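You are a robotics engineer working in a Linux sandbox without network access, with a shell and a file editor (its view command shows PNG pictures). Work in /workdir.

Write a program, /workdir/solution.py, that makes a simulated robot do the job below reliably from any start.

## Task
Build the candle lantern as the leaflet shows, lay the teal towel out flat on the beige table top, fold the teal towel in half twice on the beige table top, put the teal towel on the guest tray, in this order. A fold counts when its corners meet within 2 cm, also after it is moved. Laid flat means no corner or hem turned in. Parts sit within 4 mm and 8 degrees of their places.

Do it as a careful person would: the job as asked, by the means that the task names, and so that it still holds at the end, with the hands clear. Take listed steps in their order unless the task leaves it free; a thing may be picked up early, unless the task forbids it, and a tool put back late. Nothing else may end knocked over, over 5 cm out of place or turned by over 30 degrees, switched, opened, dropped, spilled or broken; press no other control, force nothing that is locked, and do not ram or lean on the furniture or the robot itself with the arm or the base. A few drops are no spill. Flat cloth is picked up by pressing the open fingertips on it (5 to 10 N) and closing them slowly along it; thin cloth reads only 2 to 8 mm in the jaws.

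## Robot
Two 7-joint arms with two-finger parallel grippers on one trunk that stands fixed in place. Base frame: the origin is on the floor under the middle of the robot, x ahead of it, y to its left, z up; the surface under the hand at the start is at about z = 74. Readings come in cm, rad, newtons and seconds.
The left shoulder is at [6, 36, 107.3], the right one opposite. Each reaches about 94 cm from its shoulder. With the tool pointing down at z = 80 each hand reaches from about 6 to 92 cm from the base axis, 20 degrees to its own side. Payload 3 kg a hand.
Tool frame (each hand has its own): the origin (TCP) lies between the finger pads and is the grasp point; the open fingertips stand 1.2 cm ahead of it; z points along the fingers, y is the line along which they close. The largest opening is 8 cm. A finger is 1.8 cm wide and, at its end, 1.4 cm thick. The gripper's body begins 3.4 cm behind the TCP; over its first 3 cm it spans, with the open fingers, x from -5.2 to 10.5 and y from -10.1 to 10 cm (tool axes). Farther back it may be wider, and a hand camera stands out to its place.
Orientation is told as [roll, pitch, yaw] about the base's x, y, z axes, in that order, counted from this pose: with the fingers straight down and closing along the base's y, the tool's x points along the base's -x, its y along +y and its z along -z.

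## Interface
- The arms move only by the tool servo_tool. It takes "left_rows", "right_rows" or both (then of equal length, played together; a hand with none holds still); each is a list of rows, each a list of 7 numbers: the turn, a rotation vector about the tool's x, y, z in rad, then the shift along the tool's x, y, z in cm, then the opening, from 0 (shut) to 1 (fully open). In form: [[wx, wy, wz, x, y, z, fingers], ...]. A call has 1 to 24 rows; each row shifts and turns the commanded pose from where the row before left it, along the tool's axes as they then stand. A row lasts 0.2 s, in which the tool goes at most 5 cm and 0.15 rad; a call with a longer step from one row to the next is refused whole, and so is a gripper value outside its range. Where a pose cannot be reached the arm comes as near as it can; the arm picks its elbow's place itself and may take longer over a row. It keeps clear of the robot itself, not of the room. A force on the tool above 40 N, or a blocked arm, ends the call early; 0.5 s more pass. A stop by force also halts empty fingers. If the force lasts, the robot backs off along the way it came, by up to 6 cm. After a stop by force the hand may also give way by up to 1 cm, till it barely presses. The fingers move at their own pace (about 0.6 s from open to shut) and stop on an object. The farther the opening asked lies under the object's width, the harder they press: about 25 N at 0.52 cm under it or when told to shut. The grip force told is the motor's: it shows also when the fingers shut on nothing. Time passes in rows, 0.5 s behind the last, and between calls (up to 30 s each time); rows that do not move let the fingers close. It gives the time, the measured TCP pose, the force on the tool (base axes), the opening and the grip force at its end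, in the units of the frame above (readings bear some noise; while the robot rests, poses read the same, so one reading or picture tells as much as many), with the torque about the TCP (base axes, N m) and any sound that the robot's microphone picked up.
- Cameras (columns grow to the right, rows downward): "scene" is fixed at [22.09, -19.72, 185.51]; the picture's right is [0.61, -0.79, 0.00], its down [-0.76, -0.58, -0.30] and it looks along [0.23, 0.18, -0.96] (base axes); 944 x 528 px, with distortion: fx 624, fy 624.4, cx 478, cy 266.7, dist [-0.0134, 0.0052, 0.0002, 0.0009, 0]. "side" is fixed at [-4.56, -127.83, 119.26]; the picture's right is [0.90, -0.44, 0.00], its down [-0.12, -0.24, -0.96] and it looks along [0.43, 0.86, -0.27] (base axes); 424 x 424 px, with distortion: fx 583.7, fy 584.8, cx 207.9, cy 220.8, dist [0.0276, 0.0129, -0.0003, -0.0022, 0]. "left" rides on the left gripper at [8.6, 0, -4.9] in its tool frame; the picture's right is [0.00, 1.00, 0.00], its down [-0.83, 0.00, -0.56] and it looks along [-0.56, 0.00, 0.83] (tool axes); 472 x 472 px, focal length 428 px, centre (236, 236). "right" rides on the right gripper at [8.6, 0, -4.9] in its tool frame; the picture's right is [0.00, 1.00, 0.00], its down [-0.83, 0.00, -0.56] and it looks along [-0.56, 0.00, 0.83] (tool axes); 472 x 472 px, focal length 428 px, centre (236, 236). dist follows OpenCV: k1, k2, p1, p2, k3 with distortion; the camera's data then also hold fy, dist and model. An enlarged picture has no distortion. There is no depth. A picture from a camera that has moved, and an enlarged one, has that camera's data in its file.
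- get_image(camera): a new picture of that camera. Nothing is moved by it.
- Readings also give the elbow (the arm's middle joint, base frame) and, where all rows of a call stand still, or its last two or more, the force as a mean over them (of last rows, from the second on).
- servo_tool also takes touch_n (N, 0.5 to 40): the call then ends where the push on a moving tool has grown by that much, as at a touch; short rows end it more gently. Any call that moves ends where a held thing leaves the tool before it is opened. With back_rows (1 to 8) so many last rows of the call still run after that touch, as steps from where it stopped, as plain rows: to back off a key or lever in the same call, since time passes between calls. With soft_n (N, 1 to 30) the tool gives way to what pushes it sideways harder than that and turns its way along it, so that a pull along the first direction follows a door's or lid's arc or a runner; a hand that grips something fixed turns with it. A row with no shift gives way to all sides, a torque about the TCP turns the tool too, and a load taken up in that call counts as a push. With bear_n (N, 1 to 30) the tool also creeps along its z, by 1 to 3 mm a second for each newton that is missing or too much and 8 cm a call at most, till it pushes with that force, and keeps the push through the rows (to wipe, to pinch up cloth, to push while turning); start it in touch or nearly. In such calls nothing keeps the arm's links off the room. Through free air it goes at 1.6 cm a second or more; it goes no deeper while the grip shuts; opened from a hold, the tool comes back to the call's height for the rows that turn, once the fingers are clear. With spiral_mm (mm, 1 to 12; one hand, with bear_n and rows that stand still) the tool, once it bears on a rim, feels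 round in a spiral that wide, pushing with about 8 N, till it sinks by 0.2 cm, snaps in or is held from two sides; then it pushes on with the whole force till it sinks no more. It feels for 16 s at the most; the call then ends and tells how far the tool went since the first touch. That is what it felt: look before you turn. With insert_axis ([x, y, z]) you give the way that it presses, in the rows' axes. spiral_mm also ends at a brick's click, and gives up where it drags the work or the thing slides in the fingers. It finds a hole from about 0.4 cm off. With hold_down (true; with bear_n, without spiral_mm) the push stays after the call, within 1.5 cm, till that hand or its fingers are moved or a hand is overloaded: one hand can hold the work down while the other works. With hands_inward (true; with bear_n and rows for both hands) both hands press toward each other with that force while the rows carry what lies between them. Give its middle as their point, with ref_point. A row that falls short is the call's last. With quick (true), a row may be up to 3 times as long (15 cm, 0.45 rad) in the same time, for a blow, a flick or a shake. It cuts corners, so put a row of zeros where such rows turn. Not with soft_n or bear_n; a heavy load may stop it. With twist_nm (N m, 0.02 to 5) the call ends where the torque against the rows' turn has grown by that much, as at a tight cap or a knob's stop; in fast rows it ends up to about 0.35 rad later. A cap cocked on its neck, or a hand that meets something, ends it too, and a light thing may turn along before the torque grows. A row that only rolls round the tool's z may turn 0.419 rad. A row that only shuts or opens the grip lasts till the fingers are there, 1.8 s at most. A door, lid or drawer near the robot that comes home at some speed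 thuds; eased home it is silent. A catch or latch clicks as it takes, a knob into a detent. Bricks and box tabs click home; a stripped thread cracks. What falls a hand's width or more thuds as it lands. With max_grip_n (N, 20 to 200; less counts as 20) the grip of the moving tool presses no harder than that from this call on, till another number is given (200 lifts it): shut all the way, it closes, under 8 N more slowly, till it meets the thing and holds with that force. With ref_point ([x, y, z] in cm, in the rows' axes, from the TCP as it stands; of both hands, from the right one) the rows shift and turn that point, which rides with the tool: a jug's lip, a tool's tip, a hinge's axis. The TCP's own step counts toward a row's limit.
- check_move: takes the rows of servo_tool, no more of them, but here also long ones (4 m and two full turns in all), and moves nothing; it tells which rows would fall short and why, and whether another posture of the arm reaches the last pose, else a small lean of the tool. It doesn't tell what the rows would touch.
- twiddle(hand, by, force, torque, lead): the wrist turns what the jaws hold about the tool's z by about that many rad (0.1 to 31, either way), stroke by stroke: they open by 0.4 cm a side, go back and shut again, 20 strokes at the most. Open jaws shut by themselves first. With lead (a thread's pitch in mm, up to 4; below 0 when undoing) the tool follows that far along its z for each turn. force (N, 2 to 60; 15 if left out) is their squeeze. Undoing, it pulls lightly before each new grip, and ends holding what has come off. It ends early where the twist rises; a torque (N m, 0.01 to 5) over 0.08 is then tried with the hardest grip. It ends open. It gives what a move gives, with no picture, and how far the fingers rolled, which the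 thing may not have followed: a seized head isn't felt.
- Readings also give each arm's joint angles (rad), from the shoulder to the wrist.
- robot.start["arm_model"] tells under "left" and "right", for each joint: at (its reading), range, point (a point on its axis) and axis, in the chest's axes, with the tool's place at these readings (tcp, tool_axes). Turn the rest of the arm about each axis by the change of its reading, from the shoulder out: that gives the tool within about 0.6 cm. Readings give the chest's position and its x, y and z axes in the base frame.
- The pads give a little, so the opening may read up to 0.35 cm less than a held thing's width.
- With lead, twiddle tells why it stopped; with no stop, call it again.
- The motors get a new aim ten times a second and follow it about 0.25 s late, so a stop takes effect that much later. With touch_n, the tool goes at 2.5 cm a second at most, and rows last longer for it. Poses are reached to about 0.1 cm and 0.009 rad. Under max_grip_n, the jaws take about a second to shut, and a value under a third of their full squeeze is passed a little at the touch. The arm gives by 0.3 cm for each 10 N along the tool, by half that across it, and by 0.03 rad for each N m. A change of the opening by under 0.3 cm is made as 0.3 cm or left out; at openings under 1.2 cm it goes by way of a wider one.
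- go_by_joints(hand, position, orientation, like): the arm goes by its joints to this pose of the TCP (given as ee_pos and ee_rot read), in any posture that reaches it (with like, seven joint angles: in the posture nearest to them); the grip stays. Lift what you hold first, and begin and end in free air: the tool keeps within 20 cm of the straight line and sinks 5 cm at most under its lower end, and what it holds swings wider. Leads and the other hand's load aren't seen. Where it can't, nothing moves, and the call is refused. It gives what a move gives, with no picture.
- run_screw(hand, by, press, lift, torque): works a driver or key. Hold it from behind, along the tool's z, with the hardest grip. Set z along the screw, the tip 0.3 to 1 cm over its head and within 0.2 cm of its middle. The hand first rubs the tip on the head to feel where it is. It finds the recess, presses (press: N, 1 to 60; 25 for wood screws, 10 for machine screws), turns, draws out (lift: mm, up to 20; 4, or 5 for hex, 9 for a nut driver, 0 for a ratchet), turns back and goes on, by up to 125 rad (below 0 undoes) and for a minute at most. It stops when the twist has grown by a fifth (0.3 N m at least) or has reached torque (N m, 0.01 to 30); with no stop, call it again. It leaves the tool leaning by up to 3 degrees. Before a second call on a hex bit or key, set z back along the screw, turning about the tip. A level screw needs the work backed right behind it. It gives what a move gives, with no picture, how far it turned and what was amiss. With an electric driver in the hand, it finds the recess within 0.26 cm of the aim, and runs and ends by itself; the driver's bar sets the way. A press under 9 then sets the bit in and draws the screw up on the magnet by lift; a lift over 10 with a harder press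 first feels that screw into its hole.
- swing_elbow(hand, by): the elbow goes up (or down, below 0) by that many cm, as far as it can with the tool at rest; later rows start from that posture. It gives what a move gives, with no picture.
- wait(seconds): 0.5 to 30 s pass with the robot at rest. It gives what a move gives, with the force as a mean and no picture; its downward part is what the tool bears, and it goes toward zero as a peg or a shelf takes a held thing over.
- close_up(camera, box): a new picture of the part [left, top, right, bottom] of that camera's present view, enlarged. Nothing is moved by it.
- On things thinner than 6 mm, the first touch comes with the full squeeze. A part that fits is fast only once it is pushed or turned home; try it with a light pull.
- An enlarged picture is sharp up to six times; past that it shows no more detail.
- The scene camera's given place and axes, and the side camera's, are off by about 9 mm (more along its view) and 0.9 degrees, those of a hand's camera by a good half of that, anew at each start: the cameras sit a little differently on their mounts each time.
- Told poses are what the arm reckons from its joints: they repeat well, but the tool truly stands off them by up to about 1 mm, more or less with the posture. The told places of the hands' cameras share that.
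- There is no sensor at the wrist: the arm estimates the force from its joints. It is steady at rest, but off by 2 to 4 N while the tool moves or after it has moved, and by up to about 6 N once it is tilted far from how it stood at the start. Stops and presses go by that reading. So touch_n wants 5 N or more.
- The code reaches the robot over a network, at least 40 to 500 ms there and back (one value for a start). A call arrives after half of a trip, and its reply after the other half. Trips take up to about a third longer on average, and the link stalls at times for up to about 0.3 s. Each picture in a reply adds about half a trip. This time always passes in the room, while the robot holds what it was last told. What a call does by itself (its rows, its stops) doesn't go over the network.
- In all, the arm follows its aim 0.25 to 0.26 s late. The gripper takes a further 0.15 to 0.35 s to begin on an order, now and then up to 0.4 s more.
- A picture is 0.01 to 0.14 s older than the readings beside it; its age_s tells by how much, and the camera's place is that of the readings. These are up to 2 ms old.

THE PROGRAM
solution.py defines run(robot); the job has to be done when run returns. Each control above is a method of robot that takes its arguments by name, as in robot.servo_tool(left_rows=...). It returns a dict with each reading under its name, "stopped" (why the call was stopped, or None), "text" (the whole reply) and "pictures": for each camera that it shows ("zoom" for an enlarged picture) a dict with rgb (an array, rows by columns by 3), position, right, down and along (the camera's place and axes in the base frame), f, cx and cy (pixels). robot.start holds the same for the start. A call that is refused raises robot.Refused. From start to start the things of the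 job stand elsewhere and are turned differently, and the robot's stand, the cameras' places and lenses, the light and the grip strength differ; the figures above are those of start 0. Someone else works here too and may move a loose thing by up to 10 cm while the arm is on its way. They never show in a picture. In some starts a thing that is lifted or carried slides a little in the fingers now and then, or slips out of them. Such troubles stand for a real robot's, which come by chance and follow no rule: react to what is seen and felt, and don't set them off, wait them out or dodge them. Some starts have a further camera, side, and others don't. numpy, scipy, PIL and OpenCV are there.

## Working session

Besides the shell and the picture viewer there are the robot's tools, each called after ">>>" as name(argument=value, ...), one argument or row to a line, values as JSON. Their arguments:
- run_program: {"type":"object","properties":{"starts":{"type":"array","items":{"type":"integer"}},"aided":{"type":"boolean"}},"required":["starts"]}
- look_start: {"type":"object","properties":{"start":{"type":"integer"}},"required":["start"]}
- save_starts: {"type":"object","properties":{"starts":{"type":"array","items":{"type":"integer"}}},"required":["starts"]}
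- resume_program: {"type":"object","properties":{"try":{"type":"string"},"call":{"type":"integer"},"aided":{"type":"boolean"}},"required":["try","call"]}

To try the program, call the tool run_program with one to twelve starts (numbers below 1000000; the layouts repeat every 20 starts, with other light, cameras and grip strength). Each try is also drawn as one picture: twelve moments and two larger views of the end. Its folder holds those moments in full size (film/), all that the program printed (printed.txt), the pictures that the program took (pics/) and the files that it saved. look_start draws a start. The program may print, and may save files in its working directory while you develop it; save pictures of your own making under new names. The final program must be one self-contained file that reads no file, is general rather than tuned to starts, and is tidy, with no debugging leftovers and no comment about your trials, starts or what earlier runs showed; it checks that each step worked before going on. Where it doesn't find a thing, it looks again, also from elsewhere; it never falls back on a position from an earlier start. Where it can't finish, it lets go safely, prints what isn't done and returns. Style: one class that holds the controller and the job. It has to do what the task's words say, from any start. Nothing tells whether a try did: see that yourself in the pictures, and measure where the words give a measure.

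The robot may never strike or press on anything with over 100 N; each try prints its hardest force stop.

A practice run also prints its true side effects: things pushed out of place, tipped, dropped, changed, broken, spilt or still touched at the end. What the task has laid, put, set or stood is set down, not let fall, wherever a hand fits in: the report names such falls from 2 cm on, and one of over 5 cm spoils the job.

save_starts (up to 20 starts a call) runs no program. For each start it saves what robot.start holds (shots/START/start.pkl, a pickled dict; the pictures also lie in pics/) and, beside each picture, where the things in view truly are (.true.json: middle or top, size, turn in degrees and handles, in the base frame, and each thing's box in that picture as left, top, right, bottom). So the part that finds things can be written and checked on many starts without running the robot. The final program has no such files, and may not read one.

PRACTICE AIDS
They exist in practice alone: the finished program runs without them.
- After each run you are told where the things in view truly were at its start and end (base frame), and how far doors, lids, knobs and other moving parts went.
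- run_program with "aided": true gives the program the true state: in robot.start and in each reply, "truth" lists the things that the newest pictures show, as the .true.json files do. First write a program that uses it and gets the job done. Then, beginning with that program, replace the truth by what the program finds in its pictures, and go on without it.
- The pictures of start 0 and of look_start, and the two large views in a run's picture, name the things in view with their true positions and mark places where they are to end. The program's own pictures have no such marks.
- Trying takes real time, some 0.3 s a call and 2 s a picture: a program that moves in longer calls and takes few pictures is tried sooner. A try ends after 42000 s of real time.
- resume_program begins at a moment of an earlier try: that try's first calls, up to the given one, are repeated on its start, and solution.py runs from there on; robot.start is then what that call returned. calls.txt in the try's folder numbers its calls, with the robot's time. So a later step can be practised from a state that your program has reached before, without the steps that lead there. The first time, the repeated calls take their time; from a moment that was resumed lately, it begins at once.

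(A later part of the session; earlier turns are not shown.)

```bash
cd /workdir && wc -l src/main.py && sed -n 1,480p src/main.py
```

```text
1353 src/main.py
"""Builds the candle lantern, lays the teal towel flat, folds it twice and puts it on the guest tray.

Lengths are in cm and angles in rad, in the robot's base frame. Things are found with the two hand
cameras. A step that goes wrong raises RuntimeError; the job then looks again and repeats the step.
"""
import itertools
import math
from types import SimpleNamespace as Record

import cv2
import numpy as np
from scipy import ndimage
from scipy.optimize import least_squares
from scipy.spatial.transform import Rotation

HANDS = ("left", "right")
SIDE = {"left": 1, "right": -1}
OTHER = {"left": "right", "right": "left"}
OPEN = 8.0
TABLE = 74.0
CELL = 0.2                                      # grid of the maps of the table
GRID_X, GRID_Y = np.arange(14, 104, CELL), np.arange(-76, 76, CELL)

# In the leaflet's order. Heights count from the part's foot, but seat and lip (the highest thing
# that the foot must pass on its way in) count from the table. clarity is the least score of its rim;
# hue is how much bluer than the wood a part looks that may fall over.
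PARTS = {
    "cup": Record(radii=(2.9, 2.65), height=2.2, grip=2.3, seat=0.6, lip=1.6, clarity=0.5, hue=None),
    "candle": Record(radii=(1.85,), height=5.2, grip=4.2, seat=1.0, lip=2.8, clarity=0.52, hue=0.25),
    "chimney": Record(radii=(2.6, 2.37), height=8.4, grip=6.6, seat=0.95, lip=6.5, clarity=0.45, hue=-0.45),
}
POCKET = Record(radii=(2.975,), height=1.55)
TRAY = Record(length=35.0, width=22.0, height=2.2, floor=0.6, pocket=13.5, bay=-3.5, bay_size=(26.5, 20.6))
LEAFLET = Record(width=42.0, height=26.5, depth=19.3, lean=0.49)
TOWEL = Record(length=44.6, width=29.5, thick=0.55)
TUNE = Record(psi=-0.13, near=0.6, far=-0.1, margin=4.6, end=5.0, apex=10.4, gape=3.2, extra=0.5, ease=0.9, roll=0.0, slant=0.05, skim=1.9, lift=3.0, pull=1.5, twist=0.15)


def vec(*values):
    return np.array(values, float)


def unit(v):
    return v / (np.linalg.norm(v) + 1e-9)


def across(v):
    return vec(-v[1], v[0])


def heading(v):
    return math.atan2(v[1], v[0])


def wrap(angle):
    return (angle + math.pi) % (2 * math.pi) - math.pi


def above(xy, height):
    return vec(xy[0], xy[1], TABLE + height)


def attitude(yaw=0.0, pitch=0.0, roll=0.0):
    """The tool's axes, as columns, for an orientation as the robot tells it."""
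    return Rotation.from_euler("xyz", [roll, pitch, yaw]).as_matrix() @ np.diag([-1.0, 1.0, -1.0])


def tilted(axes, way, angle):
    """The axes turned so that the wrist leans by that angle toward a level direction."""
    return Rotation.from_rotvec(angle * vec(*across(way), 0)).as_matrix() @ axes


def on_tips(point, axes, opening=None):
    """The pose that has the middle of the fingertips at a point."""
    return point - 1.2 * axes[:, 2], axes, opening


def yaw_of(axes):
    return wrap(heading(axes[:, 1]) - math.pi / 2)


def lattice(*ranges):
    return np.stack(np.meshgrid(*ranges, indexing="ij"), -1).reshape(-1, len(ranges))


def largest(mask):
    labels, count = ndimage.label(mask)
    return labels == 1 + np.argmax(np.bincount(labels.ravel())[1:]) if count else mask


def cells(mask):
    return np.argwhere(mask) * CELL + (GRID_X[0], GRID_Y[0])


def is_teal(red, blue):
    return (red + blue / 2 < -0.15) & (red < -0.2)


def rectangle(points):
    """The smallest rectangle round the points: its middle, length, width and long axis."""
    middle, (length, width), angle = cv2.minAreaRect(points.astype(np.float32))
    axis = vec(math.cos(math.radians(angle)), math.sin(math.radians(angle)))
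    if length < width:
        length, width, axis = width, length, across(axis)
    return Record(middle=vec(*middle), length=length + CELL, width=width + CELL, axis=axis)


# Points on the open fingers, and on the gripper's body, camera and wrist, in tool axes.
FINGERS = lattice([-0.9, 0.9], [-5.4, 5.4], [1.2, -1])
HULL = np.vstack([
    lattice(np.linspace(-5.2, 4, 5), np.linspace(-10.2, 10.2, 9), [-3.4, -7, -11]),
    lattice(np.linspace(6, 11, 3), [-3.5, 0, 3.5], [-3.4, -7, -11]),
    lattice([-7, 0, 7], [-7, 0, 7], [-16, -22, -28]),
])


class Job:
    def __init__(self, robot):
        self.robot = robot
        self.state = {}
        self.pose = {}
        self.opening = dict.fromkeys(HANDS, OPEN)
        self.mount = {hand: np.zeros(6) for hand in HANDS}    # how far each camera sits off its told place
        self.wood = {}                                        # the table's colour in each camera
        self.places = {}                                      # where the foot of each lantern part is
        self.last_seen = {}
        self.mirages = []                                     # places where a part seemed to be but was not
        self.held = dict.fromkeys(HANDS)
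        self.tray = self.pocket = self.leaflet = self.heap = None
        self.near = self.wall = None                          # the table's near and left edges
        self.note(robot.start)

    # ------------------------------------------------------------------ moving

    def note(self, reply):
        self.state.update(reply)
        for hand in HANDS:
            roll, pitch, yaw = self.state[hand + "_ee_rot"]
            self.pose[hand] = (vec(*self.state[hand + "_ee_pos"]), attitude(yaw, pitch, roll))

    def at(self, hand):
        return self.pose[hand][0]

    def gap(self, hand):
        return self.state[hand + "_finger_gap"]

    def play(self, steps, **options):
        """Plays each hand's list of (position, axes, opening), a row each; returns why it stopped."""
        count = len(next(iter(steps.values())))
        before = dict(self.pose)
        for first in range(0, count, 24):
            rows = {}
            for hand, poses in steps.items():
                rows[hand + "_rows"] = []
                for position, axes, opening in poses[first:first + 24]:
                    old_position, old_axes = before[hand]
                    turn = Rotation.from_matrix(old_axes.T @ axes).as_rotvec()
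                    shift = old_axes.T @ (position - old_position)
                    rows[hand + "_rows"].append([*turn.tolist(), *shift.tolist(), float(opening / OPEN)])
                    before[hand], self.opening[hand] = (position, axes), opening
            reply = self.robot.servo_tool(**rows, **options)
            self.note(reply)
            if reply["stopped"]:
                return reply["stopped"]
        return None

    def move(self, paths, speed=4.6, **options):
        """Takes each hand through its waypoints (position, axes, opening); what is left out stays.

        speed is in cm a row. With touch_n it returns whether the hand touched something.
        """
        if "left" in paths and self.wall and self.state["left_elbow"][1] > max(39, self.wall - 15):
            self.raise_elbow()
        keys = [{hand: (*self.pose[hand], self.opening[hand]) for hand in paths}]
        for index in range(max(map(len, paths.values()))):
            key = {}
            for hand, path in paths.items():
                given = path[index] if index < len(path) else ()
                key[hand] = tuple(old if new is None else new
                                  for old, new in itertools.zip_longest(keys[-1][hand], given))
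            keys.append(key)
        spans = [max(max(np.linalg.norm(b[hand][0] - a[hand][0]) / speed,
                         Rotation.from_matrix(a[hand][1].T @ b[hand][1]).magnitude() / 0.14, 1e-3)
                     for hand in paths) for a, b in zip(keys, keys[1:])]
        marks = np.r_[0, np.cumsum(spans)]
        weights = np.ones(math.ceil(marks[-1] + 1))
        weights[[0, -1]] = 0.5
        steps = {hand: [] for hand in paths}
        for mark in np.cumsum(weights) / weights.sum() * marks[-1]:
            index = int(np.clip(np.searchsorted(marks, mark) - 1, 0, len(spans) - 1))
            share = (mark - marks[index]) / spans[index]
            for hand in paths:
                (start, axes, _), (end, end_axes, opening) = keys[index][hand], keys[index + 1][hand]
                turn = Rotation.from_rotvec(Rotation.from_matrix(axes.T @ end_axes).as_rotvec() * share)
                steps[hand].append((start + (end - start) * share, axes @ turn.as_matrix(), opening))
        stopped = self.play(steps, **options)
        if stopped and "as was asked" not in stopped:
            raise RuntimeError(stopped)
        return bool(stopped)

    def raise_elbow(self):
        """Brings the left elbow back over its shoulder, away from the wall."""
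        try:
            self.note(self.robot.swing_elbow(hand="left", by=15))
        except self.robot.Refused:
            pass

    def rise(self, hands, by, speed=3.0):
        self.move({hand: [(self.at(hand) + (0, 0, by),)] for hand in hands}, speed)

    def travel(self, goals, height=20.0):
        """Takes each hand to its (position, axes, opening), going up before it goes across."""
        self.move({hand: [(above(self.at(hand), max(self.at(hand)[2] - TABLE, min(height, goal[0][2] - TABLE))),), goal]
                   for hand, goal in goals.items()})

    def fingers(self, hands, openings, **options):
        return self.play({hand: [(*self.pose[hand], opening) for opening in openings] for hand in hands}, **options)

    def park(self, hand):
        """Lifts a hand out of the way and gives its arm a plain posture, the elbow over the shoulder."""
        home = vec(58, min(self.wall - 15, 42) if hand == "left" else -38, TABLE + 44)
        if hand == "left" and self.at(hand)[0] < 46:
            self.travel({hand: (vec(54, self.at(hand)[1] + 4, max(self.at(hand)[2], TABLE + 18)),)}, 13)
        if np.linalg.norm(self.at(hand) - home) > 2:
            self.travel({hand: (home, attitude(), OPEN)})
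        if abs(self.state[hand + "_joint angles"][2]) > 0.3:
            swing = -SIDE[hand] * heading(home[:2] - (6, 36 * SIDE[hand]))
            try:
                self.note(self.robot.go_by_joints(hand=hand, position=home.tolist(), orientation=[0, 0, 0],
                                                  like=[swing, -0.1, 0, 2.1, 0, 1.1, swing]))
            except self.robot.Refused:
                pass

    @staticmethod
    def strain(hand, position, axes):
        """How far a pose lies outside what the arm reaches with ease; 0 inside."""
        shoulder, forward = vec(6, 36 * SIDE[hand], 107.3), axes[:, 2]
        arm = position - 20.7 * forward - shoulder
        reach = np.linalg.norm(arm - 8.8 * unit(arm - (arm @ forward) * forward))
        roll = wrap(SIDE[hand] * (yaw_of(axes) - heading(arm)) + 0.8)
        return max(0, 23 - reach, reach - 70.5, -SIDE[hand] * position[1] - 23) + 10 * max(0, abs(roll) - 2.6)

    def room(self, position, axes, ignore=None):
        """The least distance between the open gripper at a pose and the things round it."""
        points = position + np.vstack([FINGERS, HULL]) @ axes.T
        xy, height = points[:, :2], points[:, 2] - TABLE
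        gaps = [height[len(FINGERS):] + 0.5, self.wall - points[:, 1],
                np.maximum(np.linalg.norm(xy - self.pocket[:2], axis=1) - 4, height - 10)]
        for name, foot in self.places.items():
            if name != ignore:
                gaps.append(np.maximum(np.linalg.norm(xy - foot[:2], axis=1) - PARTS[name].radii[0] - 0.7,
                                       points[:, 2] - foot[2] - PARTS[name].height + 0.7))
        along, side = np.abs((xy - self.tray.middle) @ np.c_[self.tray.axis, across(self.tray.axis)]).T
        gaps.append(np.max([along - TRAY.length / 2, side - TRAY.width / 2, height - TRAY.height + 0.7], 0))
        depth, side = ((xy - self.leaflet.foot) @ np.c_[self.leaflet.back, across(self.leaflet.back)]).T
        gaps.append(np.max([np.abs(side) - LEAFLET.width / 2, depth - LEAFLET.depth, height - LEAFLET.height,
                            height * math.sin(LEAFLET.lean) - depth * math.cos(LEAFLET.lean)], 0))
        return min(map(np.min, gaps))

    def stance(self, hand, position, yaws, pitches=(0, 0.15, -0.15, 0.3, 0.45), ignore=None):
        """The best axes for working at a position; yaws maps each allowed yaw to what it costs."""
        choices = []
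        for (yaw, cost), pitch in itertools.product(yaws.items(), pitches):
            axes = attitude(yaw, pitch)
            room = self.room(position, axes, ignore)
            fault = self.strain(hand, position, axes) + 10 * max(0, 0.8 - room)
            cost += 2 * (abs(pitch) + fault + max(0, 2 - room))
            choices.append(Record(cost=cost, fault=fault, axes=axes, yaw=yaw, pitch=pitch))
        return min(choices, key=lambda choice: choice.cost)

    @staticmethod
    def viewpoint(target, height, pitch, yaw=0.0):
        """The open hand's pose from which its camera, so high over a point, has that point in the middle."""
        axes = attitude(yaw, pitch)
        sight = axes @ (-0.561, 0, 0.828)
        return target + sight * height / sight[2] - axes @ (8.6, 0, -4.9), axes, OPEN

    def overlook(self, hand, spot, height, pitch):
        """A viewpoint over a spot on the table; a lower and more slanting one where the arm needs it."""
        poses = [self.viewpoint(above(spot, 0), height - 20 * less, pitch - less) for less in np.arange(0, 0.55, 0.1)]
        for position, _, _ in poses:
            position[1] = SIDE[hand] * max(SIDE[hand] * position[1], -14)
        return min(poses, key=lambda pose: self.strain(hand, pose[0] + (2, 0, 1), pose[1]))

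    # ------------------------------------------------------------------ seeing

    def look(self, hand):
        """A picture with its colour gradients, its colours relative to the wood, and where no finger is."""
        picture = self.robot.get_image(camera=hand)["pictures"][hand]
        rgb = picture["rgb"].astype(np.float32)
        red, green, blue = cv2.split(np.log(cv2.GaussianBlur(rgb, (0, 0), 0.9) + 8))
        tint = np.dstack([red - green, blue - green, green])
        if hand not in self.wood:
            self.wood[hand] = np.median(tint[(tint[..., 0] > 0.05) & (tint[..., 1] < -0.2)
                                             & (green >= np.median(green))], 0)
        smooth = np.log(cv2.GaussianBlur(rgb, (0, 0), 1.2) + 20)
        free = np.ones(green.shape, np.float32)
        slot = int(max(0, 18 * self.gap(hand) - 25))
        free[355:, :236 - slot] = free[355:, 236 + slot:] = 0
        return Record(hand=hand, picture=picture, tint=tint - self.wood[hand], free=free,
                      slopes=[cv2.Sobel(smooth, -1, dx, 1 - dx, scale=0.125) for dx in (1, 0)])

    def in_camera(self, view, points, mount=None):
        """Points of the base frame in the camera's own axes."""
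        mount = self.mount[view.hand] if mount is None else mount
        axes = np.array([view.picture[name] for name in ("right", "down", "along")], float)
        origin = view.picture["position"] + mount[:3] @ axes
        return (points - origin) @ (Rotation.from_rotvec(mount[3:]).as_matrix() @ axes).T

    def pixels(self, view, points):
        local = self.in_camera(view, points)
        centre = view.picture["cx"], view.picture["cy"]
        return (view.picture["f"] * local[..., :2] / np.maximum(local[..., 2:], 1) + centre).astype(np.float32)

    def chart(self, view, height):
        """A view as a map of the level plane at that height: three layers of colour, and where it saw."""
        pixels = self.pixels(view, lattice(GRID_X, GRID_Y, [TABLE + height])).reshape(len(GRID_X), -1, 2)
        seen = cv2.remap(view.free, pixels, None, cv2.INTER_LINEAR) > 0.99
        return *cv2.split(cv2.remap(view.tint, pixels, None, cv2.INTER_LINEAR)), seen

    def edge_scores(self, view, centres, points, tangents):
        """How clearly the view shows an outline, given by points and their tangents, at each centre; 0 to 1."""
        scores = []
        for batch in np.array_split(centres, 1 + len(centres) // 5000):
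            pixels = self.pixels(view, batch[:, None] + points)
            way = self.pixels(view, batch[:, None] + points + 0.02 * tangents) - pixels
            way /= np.linalg.norm(way, axis=-1, keepdims=True) + 1e-9
            slope_u, slope_v = (cv2.remap(slope, pixels, None, cv2.INTER_LINEAR) for slope in view.slopes)
            edge = np.maximum(0, np.linalg.norm(slope_u * way[..., 1:] - slope_v * way[..., :1], axis=-1)
                              - np.linalg.norm(slope_u * way[..., :1] + slope_v * way[..., 1:], axis=-1))
            scores.append((edge / (edge + 0.025)).mean(1))
        return np.concatenate(scores)

    def ring_scores(self, view, radii, centres, angles):
        """The edge scores of level circles of these radii round each centre."""
        ring = np.vstack([radius * np.c_[np.cos(angles), np.sin(angles), 0 * angles] for radius in radii])
        return self.edge_scores(view, centres, ring, np.cross((0, 0, 1), ring))

    def fallen_scores(self, view, part, centres, angle):
        """The edge scores of a part that lies on its side at each centre, its axis at that angle."""
        axis, arc = vec(math.cos(angle), math.sin(angle), 0), np.linspace(0.3, math.pi - 0.3, 10)
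        side = part.radii[0] * unit(np.cross(axis, centres.mean(0) - view.picture["position"]))
        rim = np.outer(np.cos(arc), side) + np.outer(np.sin(arc), np.cross(axis, side))
        flank = np.outer(np.linspace(-0.45, 0.45, 10) * part.height, axis)
        points = np.vstack([rim + part.height / 2 * axis, rim - part.height / 2 * axis, flank + side, flank - side])
        return self.edge_scores(view, centres, points, np.vstack([np.cross(axis, rim)] * 2 + [axis] * 20))

    def fit_ring(self, view, radii, guess, span, depth=0.0, angles=np.linspace(0, 2 * math.pi, 48, endpoint=False)):
        """The centre of the best ring within span of a guess (and depth along the sight), and its score."""
        step = 0.1
        for _ in range(3):
            ways = np.array([(1, 0, 0), (0, 1, 0), 3 * unit(guess - view.picture["position"])])
            counts = [round(size / step) for size in (span, span, depth / 3)]
            centres = guess + step * lattice(*(np.arange(-count, count + 1) for count in counts)) @ ways
            scores = self.ring_scores(view, radii, centres, angles)
            guess, span, depth, step = centres[scores.argmax()], step, min(depth, 3 * step), step / 3
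        return guess, scores.max()

    def calibrate(self, hand, radii, centre, views):
        """Finds how the camera sits on its mount from views of one ring at a known height."""
        sightings = []
        for view in views:
            seen, score = self.fit_ring(view, radii, centre, 2.2, 3.0)
            if score > 0.4:
                sightings.append((view, self.in_camera(view, seen)))

        def misfit(unknowns):
            parts = [unknowns[:3] / (0.4, 0.4, 0.8), unknowns[3:6] / 0.006]
            for view, seen in sightings:
                local = self.in_camera(view, vec(*unknowns[6:], centre[2]), unknowns[:6])
                parts.append((local[:2] - seen[:2] * local[2] / seen[2]) / (0.01 + 0.001 * seen[2]))
                parts.append([(local[2] - seen[2]) / (0.05 + 0.0006 * seen[2] ** 2)])
            return np.concatenate(parts)

        if len(sightings) < 3:
            return False
        fit = least_squares(misfit, np.r_[np.zeros(6), centre[:2]], x_scale=[1, 1, 1, 0.02, 0.02, 0.02, 1, 1])
        if np.abs(fit.fun).max() > 5:
            return False
        self.mount[hand] = fit.x[:6]
        return True

    def views_from(self, hand, poses):
        for pose in poses:
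            self.travel({hand: pose})
            yield self.look(hand)

    def look_down(self, hand, target, height):
        """A close view of a point, from straight above if the arm can manage that."""
        poses = [self.viewpoint(target, height, pitch, -SIDE[hand] * yaw) for pitch in (0.58, 0.3) for yaw in (0, 0.8, 1.6)]
        self.travel({hand: min(poses, key=lambda pose: self.strain(hand, *pose[:2]) + max(0, 3 - self.room(*pose[:2])))})
        return self.look(hand)

    def find_tray(self):
        """Finds the dark tray and the pocket at its far end; returns the view that showed them."""
        spots = [(55, -40), (50, -50), (62, -30), (48, -25), (66, -48)]
        if self.tray:
            spots.insert(0, self.tray.middle)
        for view in self.views_from("right", [self.overlook("right", spot, 55, 0.3) for spot in spots]):
            red, blue, light, seen = self.chart(view, TRAY.height)
            dark = ndimage.binary_closing(seen & (red + blue > 0.13) & (red > 0) & (light < -0.35), iterations=2)
            dark = largest(ndimage.binary_opening(ndimage.binary_fill_holes(dark), iterations=3))
            if not dark.any():
                continue
            tray = rectangle(cells(dark))
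            if abs(tray.length - TRAY.length) < 2.5 and abs(tray.width - TRAY.width) < 2.5:
                tray.axis *= np.sign(tray.axis[0])
                self.tray = tray
                self.pocket = above(tray.middle + TRAY.pocket * tray.axis, POCKET.height)
                return view
        raise RuntimeError("the tray was not found")

    def find_edges(self, views):
        """Finds the table's near and left edges, where the wood gives way to grey."""
        greys = []
        for view in views:
            red, blue, _, seen = self.chart(view, 0)
            greys.append(np.ma.masked_array(blue - red, ~seen))
        grey = np.ma.mean(np.ma.stack(greys), 0)

        def edge(band, axis, places, outward):
            profile = np.where(band.count(axis) > 25, np.ma.median(band, axis).filled(0), np.nan)
            shown = ~np.isnan(profile)
            wood = largest(ndimage.binary_closing(shown & (np.nan_to_num(profile) < 0.09), iterations=3))
            return outward * np.max(outward * places[wood])

        self.near = edge(grey[:, GRID_Y > self.tray.middle[1] + 15], 1, GRID_X, -1)
        self.wall = edge(grey[(GRID_X > self.near + 2) & (GRID_X < self.near + 32)], 0, GRID_Y, 1)

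    def find_leaflet(self, views, least):
        """Finds the foot of the standing leaflet: a line with wood before it and paper behind it."""
        votes = 0
        for view in views:
            red, blue, _, seen = self.chart(view, 0)
            paper = (blue - red > 0.3) & (red + blue / 2 > -0.12)
            votes = votes + seen * (1.0 * paper - (np.abs(blue - red) < 0.12))
        votes = np.sign(votes).astype(np.float32)[::2, ::2]
        offsets = lattice(*[np.arange(-65, 66) * 2 * CELL] * 2)
        best = (0, None, None)
        for angle in np.radians(np.arange(-30, 31, 1.5)):
            back = vec(math.cos(angle), math.sin(angle))
            depth, side = offsets @ back, np.abs(offsets @ across(back)) - LEAFLET.width / 2
            inside = (depth > 0) & (depth < 2) & (side < 0)
            kernel = (2.0 * inside - ((np.abs(depth) < 2) & (side < 3))).reshape(131, 131)
            scores = cv2.filter2D(votes, -1, kernel / np.abs(kernel).sum(), borderType=cv2.BORDER_CONSTANT)
            row, column = np.unravel_index(scores.argmax(), scores.shape)
            if scores.max() > best[0]:
                best = scores.max(), vec(GRID_X[2 * row], GRID_Y[2 * column]), back
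        if best[0] > least:
            self.leaflet = Record(foot=best[1], back=best[2])

    def barred(self, ground):
        """Which of these places hold no loose part: those under the leaflet, in the pocket or seen to be empty."""
        depth, side = ((ground - self.leaflet.foot) @ np.c_[self.leaflet.back, across(self.leaflet.back)]).T
        barred = (np.linalg.norm(ground - self.pocket[:2], axis=1) < 5) | ((depth > -2) & (np.abs(side) < LEAFLET.width / 2 + 1))
        for place in self.mirages:
            barred |= np.linalg.norm(ground - place[:2], axis=1) < 1
        return barred

    def find_parts(self, names, views):
        """Finds standing parts by their rims, which agree between the views only at the right height."""
        ground = lattice(np.arange(self.near + 1, self.near + 58, 0.3), np.arange(-62, self.wall, 0.3))
        shape = (len(np.unique(ground[:, 0])), -1)
        angles = np.linspace(0, 2 * math.pi, 20, endpoint=False)
        found = {}
        for name in names:
            part = PARTS[name]
            centres = np.c_[ground, np.full(len(ground), TABLE + part.height)]
            total, count = np.zeros(len(ground)), np.zeros(len(ground))
            for view in views:
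                inner = ndimage.minimum_filter(view.free, 41, mode="constant")
                column, row = np.clip(self.pixels(view, centres), 0, len(inner) - 1).astype(int).T
                seen = inner[row, column] > 0
                if seen.any():
                    scores = np.zeros(len(ground))
                    scores[seen] = self.ring_scores(view, part.radii[:1], centres[seen], angles)
                    scores[cv2.blur(view.tint[..., 0], (15, 15))[row, column] < -0.27] /= 2    # the towel's weave
                    total += seen * np.log(ndimage.maximum_filter(scores.reshape(shape), 3).ravel() + 0.02)
                    count += seen
            scores = np.exp((total + math.log(0.4)) / (count + 1))
```

```bash
cd /workdir && sed -n 480,900p src/main.py
```

```text
            scores = np.exp((total + math.log(0.4)) / (count + 1))
            scores[(count < 2) | self.barred(ground)] = 0
            for other, foot in {**self.places, **found}.items():
                if other in found or other not in names:
                    scores[np.linalg.norm(ground - foot[:2], axis=1) < 4] = 0
            if scores.max() > part.clarity:
                found[name] = above(ground[scores.argmax()], 0)
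        self.places.update(found)
        return found

    def fallen_spots(self, name, views):
        """Up to three places that have the colour of a part, the likeliest first."""
        part, total, count = PARTS[name], 0, 0
        for view in views:
            red, blue, _, seen = self.chart(view, part.radii[0])
            total = total + seen * ~is_teal(red, blue) * np.clip((blue - red) / part.hue, 0, 1)
            count = count + seen
        ground = lattice(GRID_X, GRID_Y)
        scores = cv2.GaussianBlur(total / (count + 0.3), (0, 0), 8).ravel()
        scores[self.barred(ground) | (np.abs(ground[:, 0] - self.near - 30) > 28) | (ground[:, 1] > self.wall - 2)] = 0
        spots = [foot[:2] for foot in self.places.values()]
        for _ in range(3):
            for spot in spots:
                scores[np.linalg.norm(ground - spot, axis=1) < 6] = 0
            if scores.max() > 0.28:
                spots.append(ground[scores.argmax()])
        return spots[len(self.places):]

    def fit_fallen(self, view, name, spot):
        """How a part lies near a spot: its middle, and the ways that its top may point; or None."""
        part = PARTS[name]
        middle, angle, step, turns = above(spot, part.radii[0]), 0.0, 0.2, np.arange(0, math.pi, 0.09)
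        for span in (15, 4, 3):
            centres = middle + step * lattice(*[np.arange(-span, span + 1)] * 2, [0])
            scores = np.array([self.fallen_scores(view, part, centres, angle + turn) for turn in turns])
            turn, centre = np.unravel_index(scores.argmax(), scores.shape)
            middle, angle, step, turns = centres[centre], angle + turns[turn], step / 2, np.linspace(-0.4, 0.4, 5) * step
        if scores.max() < 0.48:
            return None

        def wick(top):
            points = middle + (part.height / 2 + 0.6) * top + np.outer(np.arange(-0.6, 0.61, 0.05), np.cross(top, (0, 0, 1)))
            light = cv2.remap(view.tint, self.pixels(view, points[None]), None, cv2.INTER_LINEAR)[0, :, 2]
            return np.max(ndimage.grey_closing(light, 11) - light)

        tops = [end * vec(math.cos(angle), math.sin(angle), 0) for end in (1, -1)]
        return Record(middle=middle, tops=[max(tops, key=wick)] if name == "candle" else tops, score=scores.max())

    def part_views(self):
        """Views of the left part of the table, where the lantern's parts are laid out."""
        left = min(self.wall - 22, 43)
        spots = [(20, left - 14), (20, left), (32, left - 3), (32, left - 17)]
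        return list(self.views_from("left", [self.overlook("left", (self.near + x, y), 52, 0.45) for x, y in spots]))

    def survey(self):
        """Finds the tray, the table's edges, the leaflet and the parts, and calibrates both cameras."""
        self.travel({"left": self.viewpoint(above((46, 28), 0), 56, 0.5)})
        far_view = self.find_tray()
        self.find_edges([self.look("left")])
        views = self.part_views()
        self.find_edges(views)
        for shift, least in ((0, 0.6), (8, 0.55), (-8, 0.45)):
            spot = self.near + 34 + shift, self.tray.middle[1] + 26
            views += self.views_from("right", [self.overlook("right", spot, 52, 0.3)])
            self.find_leaflet(views, least)
            if self.leaflet:
                break
        else:
            raise RuntimeError("the leaflet was not found")
        self.find_parts(list(PARTS), views[:4])
        for _ in range(3):
            poses = [self.viewpoint(self.pocket, *stance)
                     for stance in ((19, 0.4, 0), (10, 0, 0), (13, 0, 1.3), (18, 0, 0.2), (13, 0, -1.5))]
            poses = [pose for pose in poses if self.strain("right", *pose[:2]) < 1]
            if self.calibrate("right", POCKET.radii, self.pocket, [far_view, *self.views_from("right", poses)]):
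                break
            far_view = self.find_tray()
        else:
            raise RuntimeError("the tray's pocket was not found")
        self.find_tray()
        self.park("right")
        for name in sorted(self.places, key=lambda name: np.linalg.norm(self.places[name][:2] - (55, 25))):
            rim = self.places[name] + (0, 0, PARTS[name].height)
            poses = [self.viewpoint(rim, 20, *stance) for stance in ((0.2, -1.0), (0.2, 0), (0.2, 1.0), (0, 0.5))]
            poses = [pose for pose in poses if self.strain("left", *pose[:2]) < 1 and self.room(*pose[:2]) > 2]
            if len(poses) > 2 and self.calibrate("left", PARTS[name].radii, rim, list(self.views_from("left", poses[:3]))):
                break

    def find_towel(self, view, height=0.4):
        """The towel's outline in a view: its points, area and rectangle, and its tips, sharpest first."""
        red, blue, _, seen = self.chart(view, height)
        mask = ndimage.binary_opening(seen & is_teal(red, blue))
        mask = largest(ndimage.binary_fill_holes(ndimage.binary_closing(mask, iterations=2)))
        points = cells(mask)
        if len(points) * CELL ** 2 < 15:
            return None
        disc = cv2.getStructuringElement(cv2.MORPH_ELLIPSE, (25, 25)).astype(np.float32)
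        angles = 360 * cv2.filter2D((mask | ~seen).astype(np.float32), -1, disc / disc.sum())
        rim = mask & ~ndimage.binary_erosion(mask) & (angles < max(155, angles[mask].min() + 10))
        tips = []
        for angle, point in sorted(zip(angles[rim], cells(rim)), key=lambda pair: pair[0]):
            if all(np.linalg.norm(point - tip.point) > 2.6 for tip in tips):
                inward = unit(points[np.linalg.norm(points - point, axis=1) < 4.5].mean(0) - point)
                tips.append(Record(point=point, inward=inward, angle=float(angle)))
        return Record(points=points, area=len(points) * CELL ** 2, tips=tips, box=rectangle(points), view=view,
                      whole=not (ndimage.binary_dilation(mask, iterations=3) & ~seen).any())

    def hem_score(self, view, start, end):
        """The share of the way between two points along which the view shows an unbroken hem."""
        shares, offsets = lattice(np.linspace(0.08, 0.92, 50), np.arange(-2.5, 2.55, 0.1)).T
        points = start + np.outer(shares, end - start) + np.outer(offsets, unit(across(end - start)))
        pixels = self.pixels(view, np.c_[points, np.full(len(points), TABLE + 0.8)]).reshape(50, -1, 2)
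        strip = cv2.remap(view.tint, pixels, None, cv2.INTER_LINEAR)
        steps = np.linalg.norm(ndimage.gaussian_filter(strip, (0.8, 1, 0), order=(0, 1, 0)), axis=2)
        best = np.zeros(steps.shape[1])
        for row in np.clip(steps / 0.02 - 0.5, 0, 1):
            best = ndimage.maximum_filter1d(best, 5) + row
        return best.max() / len(steps)

    def find_corners(self, view, tip, ways):
        """Measures how well the layers of the folded towel meet at its free corner, which is near tip.

        Counted along the two ways that lead inward from there, outer is the corner of the outline and
        top that of the top layer: the innermost point from which an edge runs along each way.
        """
        ticks = np.arange(-3, 8, 0.05)
        ground = lattice(ticks, ticks)
        pixels = self.pixels(view, tip + np.c_[ground @ ways, np.zeros(len(ground))]).reshape(len(ticks), -1, 2)
        patch = cv2.remap(np.log(view.picture["rgb"].astype(np.float32) + 20), pixels, None, cv2.INTER_LINEAR)
        red, blue, _ = cv2.split(cv2.remap(view.tint, pixels, None, cv2.INTER_LINEAR))
        cloth = largest(ndimage.binary_opening(is_teal(red, blue), iterations=2))
        runs = []
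        for image in (patch, patch.transpose(1, 0, 2)):
            slope = ndimage.gaussian_filter(image, (1.3, 3, 0), order=(1, 0, 0))
            edge = np.linalg.norm(slope - ndimage.gaussian_filter1d(slope, 3, 0), axis=2)
            run = np.clip(0.4 * edge / np.median(edge[120:, 120:]) - 0.6, 0, 1)
            for column in reversed(range(len(ticks) - 2)):
                onward = np.maximum(run[:, column + 1], 0.98 * ndimage.maximum_filter1d(run[:, column + 2], 3))
                run[:, column] = 0.975 * onward + 0.025 * run[:, column]
            runs.append(run)
        scores = ndimage.gaussian_filter(np.minimum(runs[0], runs[1].T) * ndimage.binary_dilation(cloth, iterations=6), 1)[:160, :160]
        corners = ticks[np.argwhere((scores == ndimage.maximum_filter(scores, 11)) & (scores > max(0.6, min(0.8, scores.max() - 0.1))))]
        if not len(corners):
            raise RuntimeError("the folded towel shows no corner")
        rim = ground[cloth.ravel()]
        outer = rim[rim.sum(1) < rim.sum(1).min() + 3].min(0)
        top = corners[corners.sum(1).argmax()]
        return Record(outer=tip[:2] + outer @ ways, top=tip[:2] + top @ ways, lag=top - outer,
                      spread=np.linalg.norm(corners - outer, axis=1).max())

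    # ------------------------------------------------------------------ the lantern

    def sight_ring(self, hand, radii, guess, axes):
        """Hovers over a ring and measures its centre, always from the same place in the tool's axes."""
        for _ in range(3):
            self.travel({hand: (guess - axes @ (2.5, 0, 13), axes)})
            view = self.look(hand)
            centre, score = self.fit_ring(view, radii, guess, 2.0)
            if score < 0.45:
                return None, view
            if np.linalg.norm(centre - guess) < 0.8:
                break
            guess = centre
        return centre, view

    def foot_offset(self, view, name):
        """How far along the tool's x a held part's foot stands, by the arc that faces the camera."""
        part, (position, axes) = PARTS[name], self.pose[view.hand]
        angles = heading(axes[:, 0]) + np.linspace(-1.15, 1.15, 48)
        foot, score = self.fit_ring(view, part.radii[:1], position - (0, 0, part.grip), 0.9, angles=angles)
        return (foot - position)[:2] @ axes[:2, 0] if score > 0.4 else None

    def search(self, name):
        """Looks for a part that is not where it was: round that place, then all over the table."""
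        sweeps = [("left", [(self.near + x, self.wall - y) for x in (10, 24, 36) for y in (22, 38)]),
                  ("right", [(self.near + x, self.tray.middle[1] + y) for y in (44, 22, 2) for x in (10, 24, 36)])]
        if name in self.last_seen:
            spot = self.last_seen.pop(name)[:2]
            spot[1] = min(spot[1], self.wall - 20)
            sweeps.insert(0, ("left" if spot[1] > 5 else "right", spot + [(0, -6), (0, 5), (9, 0)]))
        for hand, spots in sweeps:
            self.park(OTHER[hand])
            poses = [self.overlook(hand, (max(x, 40), y), 50, 0.45 if x > 36 else 0.7) for x, y in spots]
            views = list(self.views_from(hand, poses))
            if self.find_parts([name], views):
                return
            if PARTS[name].hue and any(self.stand_up(name, spot) for spot in self.fallen_spots(name, views)):
                return
        raise RuntimeError(f"the {name} was not found")

    def stand_up(self, name, spot):
        """Stands a part up that has fallen near a spot; returns whether it lay there.

        The hand takes it with the wrist leaning over its top and tips it upright. Where the arm has no
        room for that, the part is first laid down in a better place.
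        """
        part, hand = PARTS[name], "left" if spot[1] > 8 else "right"
        shoulder = vec(6, 36 * SIDE[hand])
        self.park(OTHER[hand])
        for _ in range(3):
            lie = self.fit_fallen(self.look_down(hand, above(spot, part.radii[0]), 22), name, spot)
            if not lie:
                return False
            grips = []
            for top, (pitch, flip) in itertools.product(lie.tops, ((0.85, 0), (0, 0), (0, math.pi))):
                point = above(lie.middle + (part.height / 2 - 0.56 * part.radii[0]) * top, max(part.radii[0], 2.2))
                grip = self.stance(hand, point, {wrap(heading(top) + flip): 0}, (pitch,))
                grip.point = point
                grip.cost += 20 * grip.fault - 10 * pitch * np.sign(top[:2] @ unit(spot - shoulder) + 0.35)
                grips.append(grip)
            grip = min(grips, key=lambda grip: grip.cost)
            self.travel({hand: (grip.point + (0, 0, 12), grip.axes, OPEN)})
            self.move({hand: [(grip.point + (0, 0, 5),)]}, 3)
            self.grasp(hand, name, grip.point)
            self.rise([hand], 10, 1.0)
            foot = self.free_spot([hand])
            spot, yaws = foot[:2], [wrap(heading(foot[:2] - shoulder) + turn) for turn in (-1.57, 1.57)]
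            ease = {yaw: abs(wrap(yaw - grip.yaw)) for yaw in yaws}
            self.set_down(hand, foot, self.stance(hand, foot + (0, 0, part.grip), ease, (-0.62 if grip.pitch else 0,)).axes)
            if grip.pitch:
                return True
            del self.places[name]
        return False

    def part_stance(self, hand, name, foot, pitches):
        yaws = {yaw: 0.4 * abs(yaw) for yaw in np.arange(-1.8, 1.81, 0.2)}
        return self.stance(hand, foot + (0, 0, PARTS[name].grip), yaws, pitches, ignore=name)

    def grasp(self, hand, name, grip):
        if self.move({hand: [(grip,)]}, 0.5, touch_n=9) and self.at(hand)[2] > grip[2] + 0.4:
            raise RuntimeError(f"the fingers met something on the way down to the {name}")
        self.fingers([hand], [0])
        if not -0.6 < self.gap(hand) - 2 * PARTS[name].radii[0] < 0.3:
            raise RuntimeError(f"the fingers missed the {name}")
        self.held[hand] = name

    def pick(self, hand, name):
        """Takes a part by its sides, looking twice on the way down, and lifts it gently. Returns by how
        much foot_offset is out for this part."""
        part, foot = PARTS[name], self.places[name]
        stance = self.part_stance(hand, name, foot, (0, 0.15, 0.3, 0.45, -0.15) if hand == "left" else (0,))
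        self.opening[hand] = OPEN
        rim, _ = self.sight_ring(hand, part.radii, foot + (0, 0, part.height), stance.axes)
        if rim is not None:
            self.move({hand: [(rim + (0, 0, 6),), (rim + (0, 0, 3),)]}, 3)
            nearer, score = self.fit_ring(self.look(hand), part.radii, rim, 1.0)
        if rim is None or score < 0.4 or np.linalg.norm(nearer - rim) > 0.6:
            self.last_seen[name] = self.places.pop(name)
            self.mirages += [foot] * (rim is None)
            raise RuntimeError(f"the {name} is no longer where it was")
        self.places[name] = foot = rim - (0, 0, part.height)
        self.grasp(hand, name, foot + (0, 0, part.grip))
        expected = (foot - self.at(hand))[:2] @ self.pose[hand][1][:2, 0]
        seen = self.foot_offset(self.look(hand), name) if hand == "right" else None
        self.rise([hand], 8, 1.0)
        del self.places[name]
        return seen - expected if seen is not None and abs(seen - expected) < 0.35 else 0

    def free_spot(self, hands):
        """A place on the table, away from the other things, that these hands reach."""
        def freedom(xy):
            gaps = [np.linalg.norm(xy - foot[:2]) - 9 for foot in self.places.values()]
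            gaps.append(np.linalg.norm(self.heap - xy, axis=1).min() - 5)
            gaps += [4 - 2 * self.strain(hand, above(xy, height), attitude()) for hand in hands for height in (3, 20)]
            return min(gaps) - 0.02 * np.linalg.norm(xy - self.at(hands[0])[:2]) - 0.2 * max(0, xy[1] - 14)

        spots = lattice(self.near + np.arange(7, 29, 2), np.arange(self.tray.middle[1] + 20, self.wall - 14, 2))
        return above(max(spots, key=freedom), 0)

    def set_down(self, hand, foot, axes=None):
        """Lowers the held part onto the table; without axes, the tool keeps the pitch that it has."""
        name = self.held[hand]
        grip = foot + (0, 0, PARTS[name].grip)
        if axes is None:
            axes = self.part_stance(hand, name, foot, (math.asin(self.pose[hand][1][2, 0]),)).axes
        self.travel({hand: (grip + (0, 0, 9), axes)})
        self.move({hand: [(grip + (0, 0, 1.5),)]}, 3)
        self.move({hand: [(above(foot, 1.7),)]}, 0.3, touch_n=6)
        self.fingers([hand], [OPEN])
        self.held[hand], self.places[name] = None, foot
        self.rise([hand], 12)

    def insert(self, name, bias):
        """Lowers the held part into its seat, lets go once it is home, and checks how it stands."""
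        part, cup = PARTS[name], PARTS["cup"]
        radii, height = (POCKET.radii, POCKET.height) if name == "cup" else (cup.radii, cup.seat + cup.height)
        axes = attitude()
        self.travel({"right": (above(self.pocket[:2] - 14 * self.tray.axis + (0, 15), part.grip + 9), axes)})
        for _ in range(4):
            target, view = self.sight_ring("right", radii, above(self.pocket, height), axes)
            if target is None:
                raise RuntimeError(f"the seat of the {name} is no longer where it was")
            self.pocket = above(target, POCKET.height)
            offset = self.foot_offset(view, name)
            if offset is None or abs(offset - bias) > 0.7:
                raise RuntimeError(f"the {name} has slid in the fingers")
            home = above(target - (offset - bias) * axes[:, 0], part.seat + part.grip)
            self.move({"right": [(above(home, part.lip + part.grip + 3),), (above(home, part.lip + part.grip + 1),)]}, 2.5)
            self.move({"right": [(home - (0, 0, 0.5),)]}, 0.4, touch_n=6)
            if 0.35 < self.at("right")[2] - home[2] < 2.3:
                self.fingers(["right"], [0, 0], bear_n=8, spiral_mm=3)
            if abs(self.at("right")[2] - home[2]) < 0.35:
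                break
            self.rise(["right"], part.lip + 1, 1.5)
        else:
            raise RuntimeError(f"the {name} does not go into its seat")
        self.fingers(["right"], [OPEN])
        self.held["right"], self.places[name] = None, above(target, part.seat)
        self.move({"right": [(above(self.at("right"), part.seat + part.height + 3),)]}, 2)
        if not self.seated(name):
            raise RuntimeError(f"the {name} does not stand in its seat")
        del self.places[name]

    def seated(self, name):
        part = PARTS[name]
        rim, _ = self.sight_ring("right", part.radii, above(self.pocket, part.seat + part.height), attitude())
        return rim is not None and np.linalg.norm((rim - self.pocket)[:2]) < 0.55

    def build_lantern(self):
        self.survey()
        self.heap = self.look_at_towel().points[::20]
        for name in PARTS:
            self.mirages.clear()
            for _ in range(8):
                try:
                    if name not in self.places:
                        self.search(name)
                    if self.strain("right", self.places[name] + (3, 3, 20), attitude()) > 0:
                        self.park("right")
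                        self.pick("left", name)
                        self.set_down("left", self.free_spot(HANDS))
                    self.park("left")
                    self.insert(name, self.pick("right", name))
                    break
                except RuntimeError as trouble:
                    print(f"Setback: {trouble}")
                    self.let_go()
                    self.park("left")
                    self.find_tray()
            else:
                raise RuntimeError(f"the {name} could not be put in its place")

    # ------------------------------------------------------------------ handling cloth

    @property
    def bench(self):
        """The free stretch of table between the tray, the leaflet and the robot."""
        right = self.tray.middle[1] + (np.abs(self.tray.axis) @ (TRAY.width, TRAY.length)) / 2
        ends = [self.leaflet.foot + side * LEAFLET.width / 2 * across(self.leaflet.back) for side in (-1, 1)]
        return Record(near=max(self.near + 1.3, 25.5), far=min(end[0] for end in ends), middle=max(0, right + 29.5))

    def look_at_towel(self, spot=None, height=58):
        """Looks for the towel with the right hand, moving on till it sees all of it."""
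        self.park("left")
        middle = vec(max(self.near + 16.5, 42), self.bench.middle)
        spots = [middle if spot is None else spot, middle + (8, -25), middle + (8, 15), self.tray.middle]
        towel = None
        for _ in range(4):
            self.travel({"right": self.overlook("right", spots.pop(0) + (0.11 * height, 0), height, 0.4)})
            towel = self.find_towel(self.look("right")) or towel
            if towel and towel.whole:
                break
            if towel:
                spots.insert(0, towel.box.middle)
                height = 60
        if not towel:
            raise RuntimeError("the towel was not found")
        return towel

    def pinch(self, grips, opening, layers=1, start=5.3, outward=None, lift=(0, 0, 2), skim=None):
        """Presses the open fingertips on the cloth and closes them slowly along it; grips maps each hand
        to a spot and its axes. Returns the hands that came up empty.

        With outward, the spot is that of the inner fingertip, which stays there while the outer one
        comes from beyond the hem. That one is set so much lower that it takes the given number of
        layers. With skim, the tips close at that height without pressing, to take a top layer alone.
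        """
        def pose(hand, gap, height):
            spot, axes = grips[hand]
            point = above(spot, height)
            if outward is not None:
                sign = np.sign(axes[:2, 1] @ outward)
                slant = min(0.25, 0.3 * layers / gap) if layers > 1 else 0.08
                axes = tilted(axes, sign * axes[:2, 1], -TUNE.slant if skim else slant)
                point += sign * axes[:, 1] * gap / 2
            return on_tips(point, axes, gap)

        self.move({hand: [pose(hand, opening, start + 3), pose(hand, opening, start)] for hand in grips}, 3)
        if any(np.linalg.norm(self.at(hand) - pose(hand, opening, start)[0]) > 1 for hand in grips):
            raise RuntimeError("the towel lies out of reach")
        resting = np.mean([self.state[hand + "_wrist_force"][2] for hand in grips])
        press = {} if skim else {"bear_n": 10 + float(np.clip(resting - 0.5, -1.5, 2.5))}
        lowest = skim - TUNE.slant * opening if skim else 0.3 * layers + (0.1 if outward is None else -0.2)
        self.move({hand: [pose(hand, opening, lowest)] for hand in grips}, 0.5, touch_n=8)
        gaps = [opening] * 2 + list(np.arange(opening, 0.7 + 0.45 * layers, -0.36))
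        while gaps:
            steps = {}
            for hand in grips:
                height = self.at(hand)[2] - pose(hand, gaps[0], 0)[0][2]
                steps[hand] = [pose(hand, gap, height) for gap in gaps] + [(*pose(hand, gaps[-1] - 0.4, height)[:2], 0)] * 2
            if not self.play(steps, **press):
                break
            gaps = [gap for gap in gaps[1:] if gap < max(map(self.gap, grips)) - 0.1]
        else:
            self.fingers(grips, [0, 0])
        for hand in grips:
            self.held[hand] = "towel"
        goals = {hand: [(self.at(hand) + lift,)] for hand in grips}
        try:
            self.move(goals, 1.5)
        except RuntimeError:
            self.move(goals, 1.5)
        missed = [hand for hand in grips if self.gap(hand) < 0.15]
        for hand in missed:
            self.held[hand] = None
        return missed

    def check_hold(self, hands, least=0.1):
        if any(self.gap(hand) < least for hand in hands):
            raise RuntimeError("the towel slipped out of the fingers")
```

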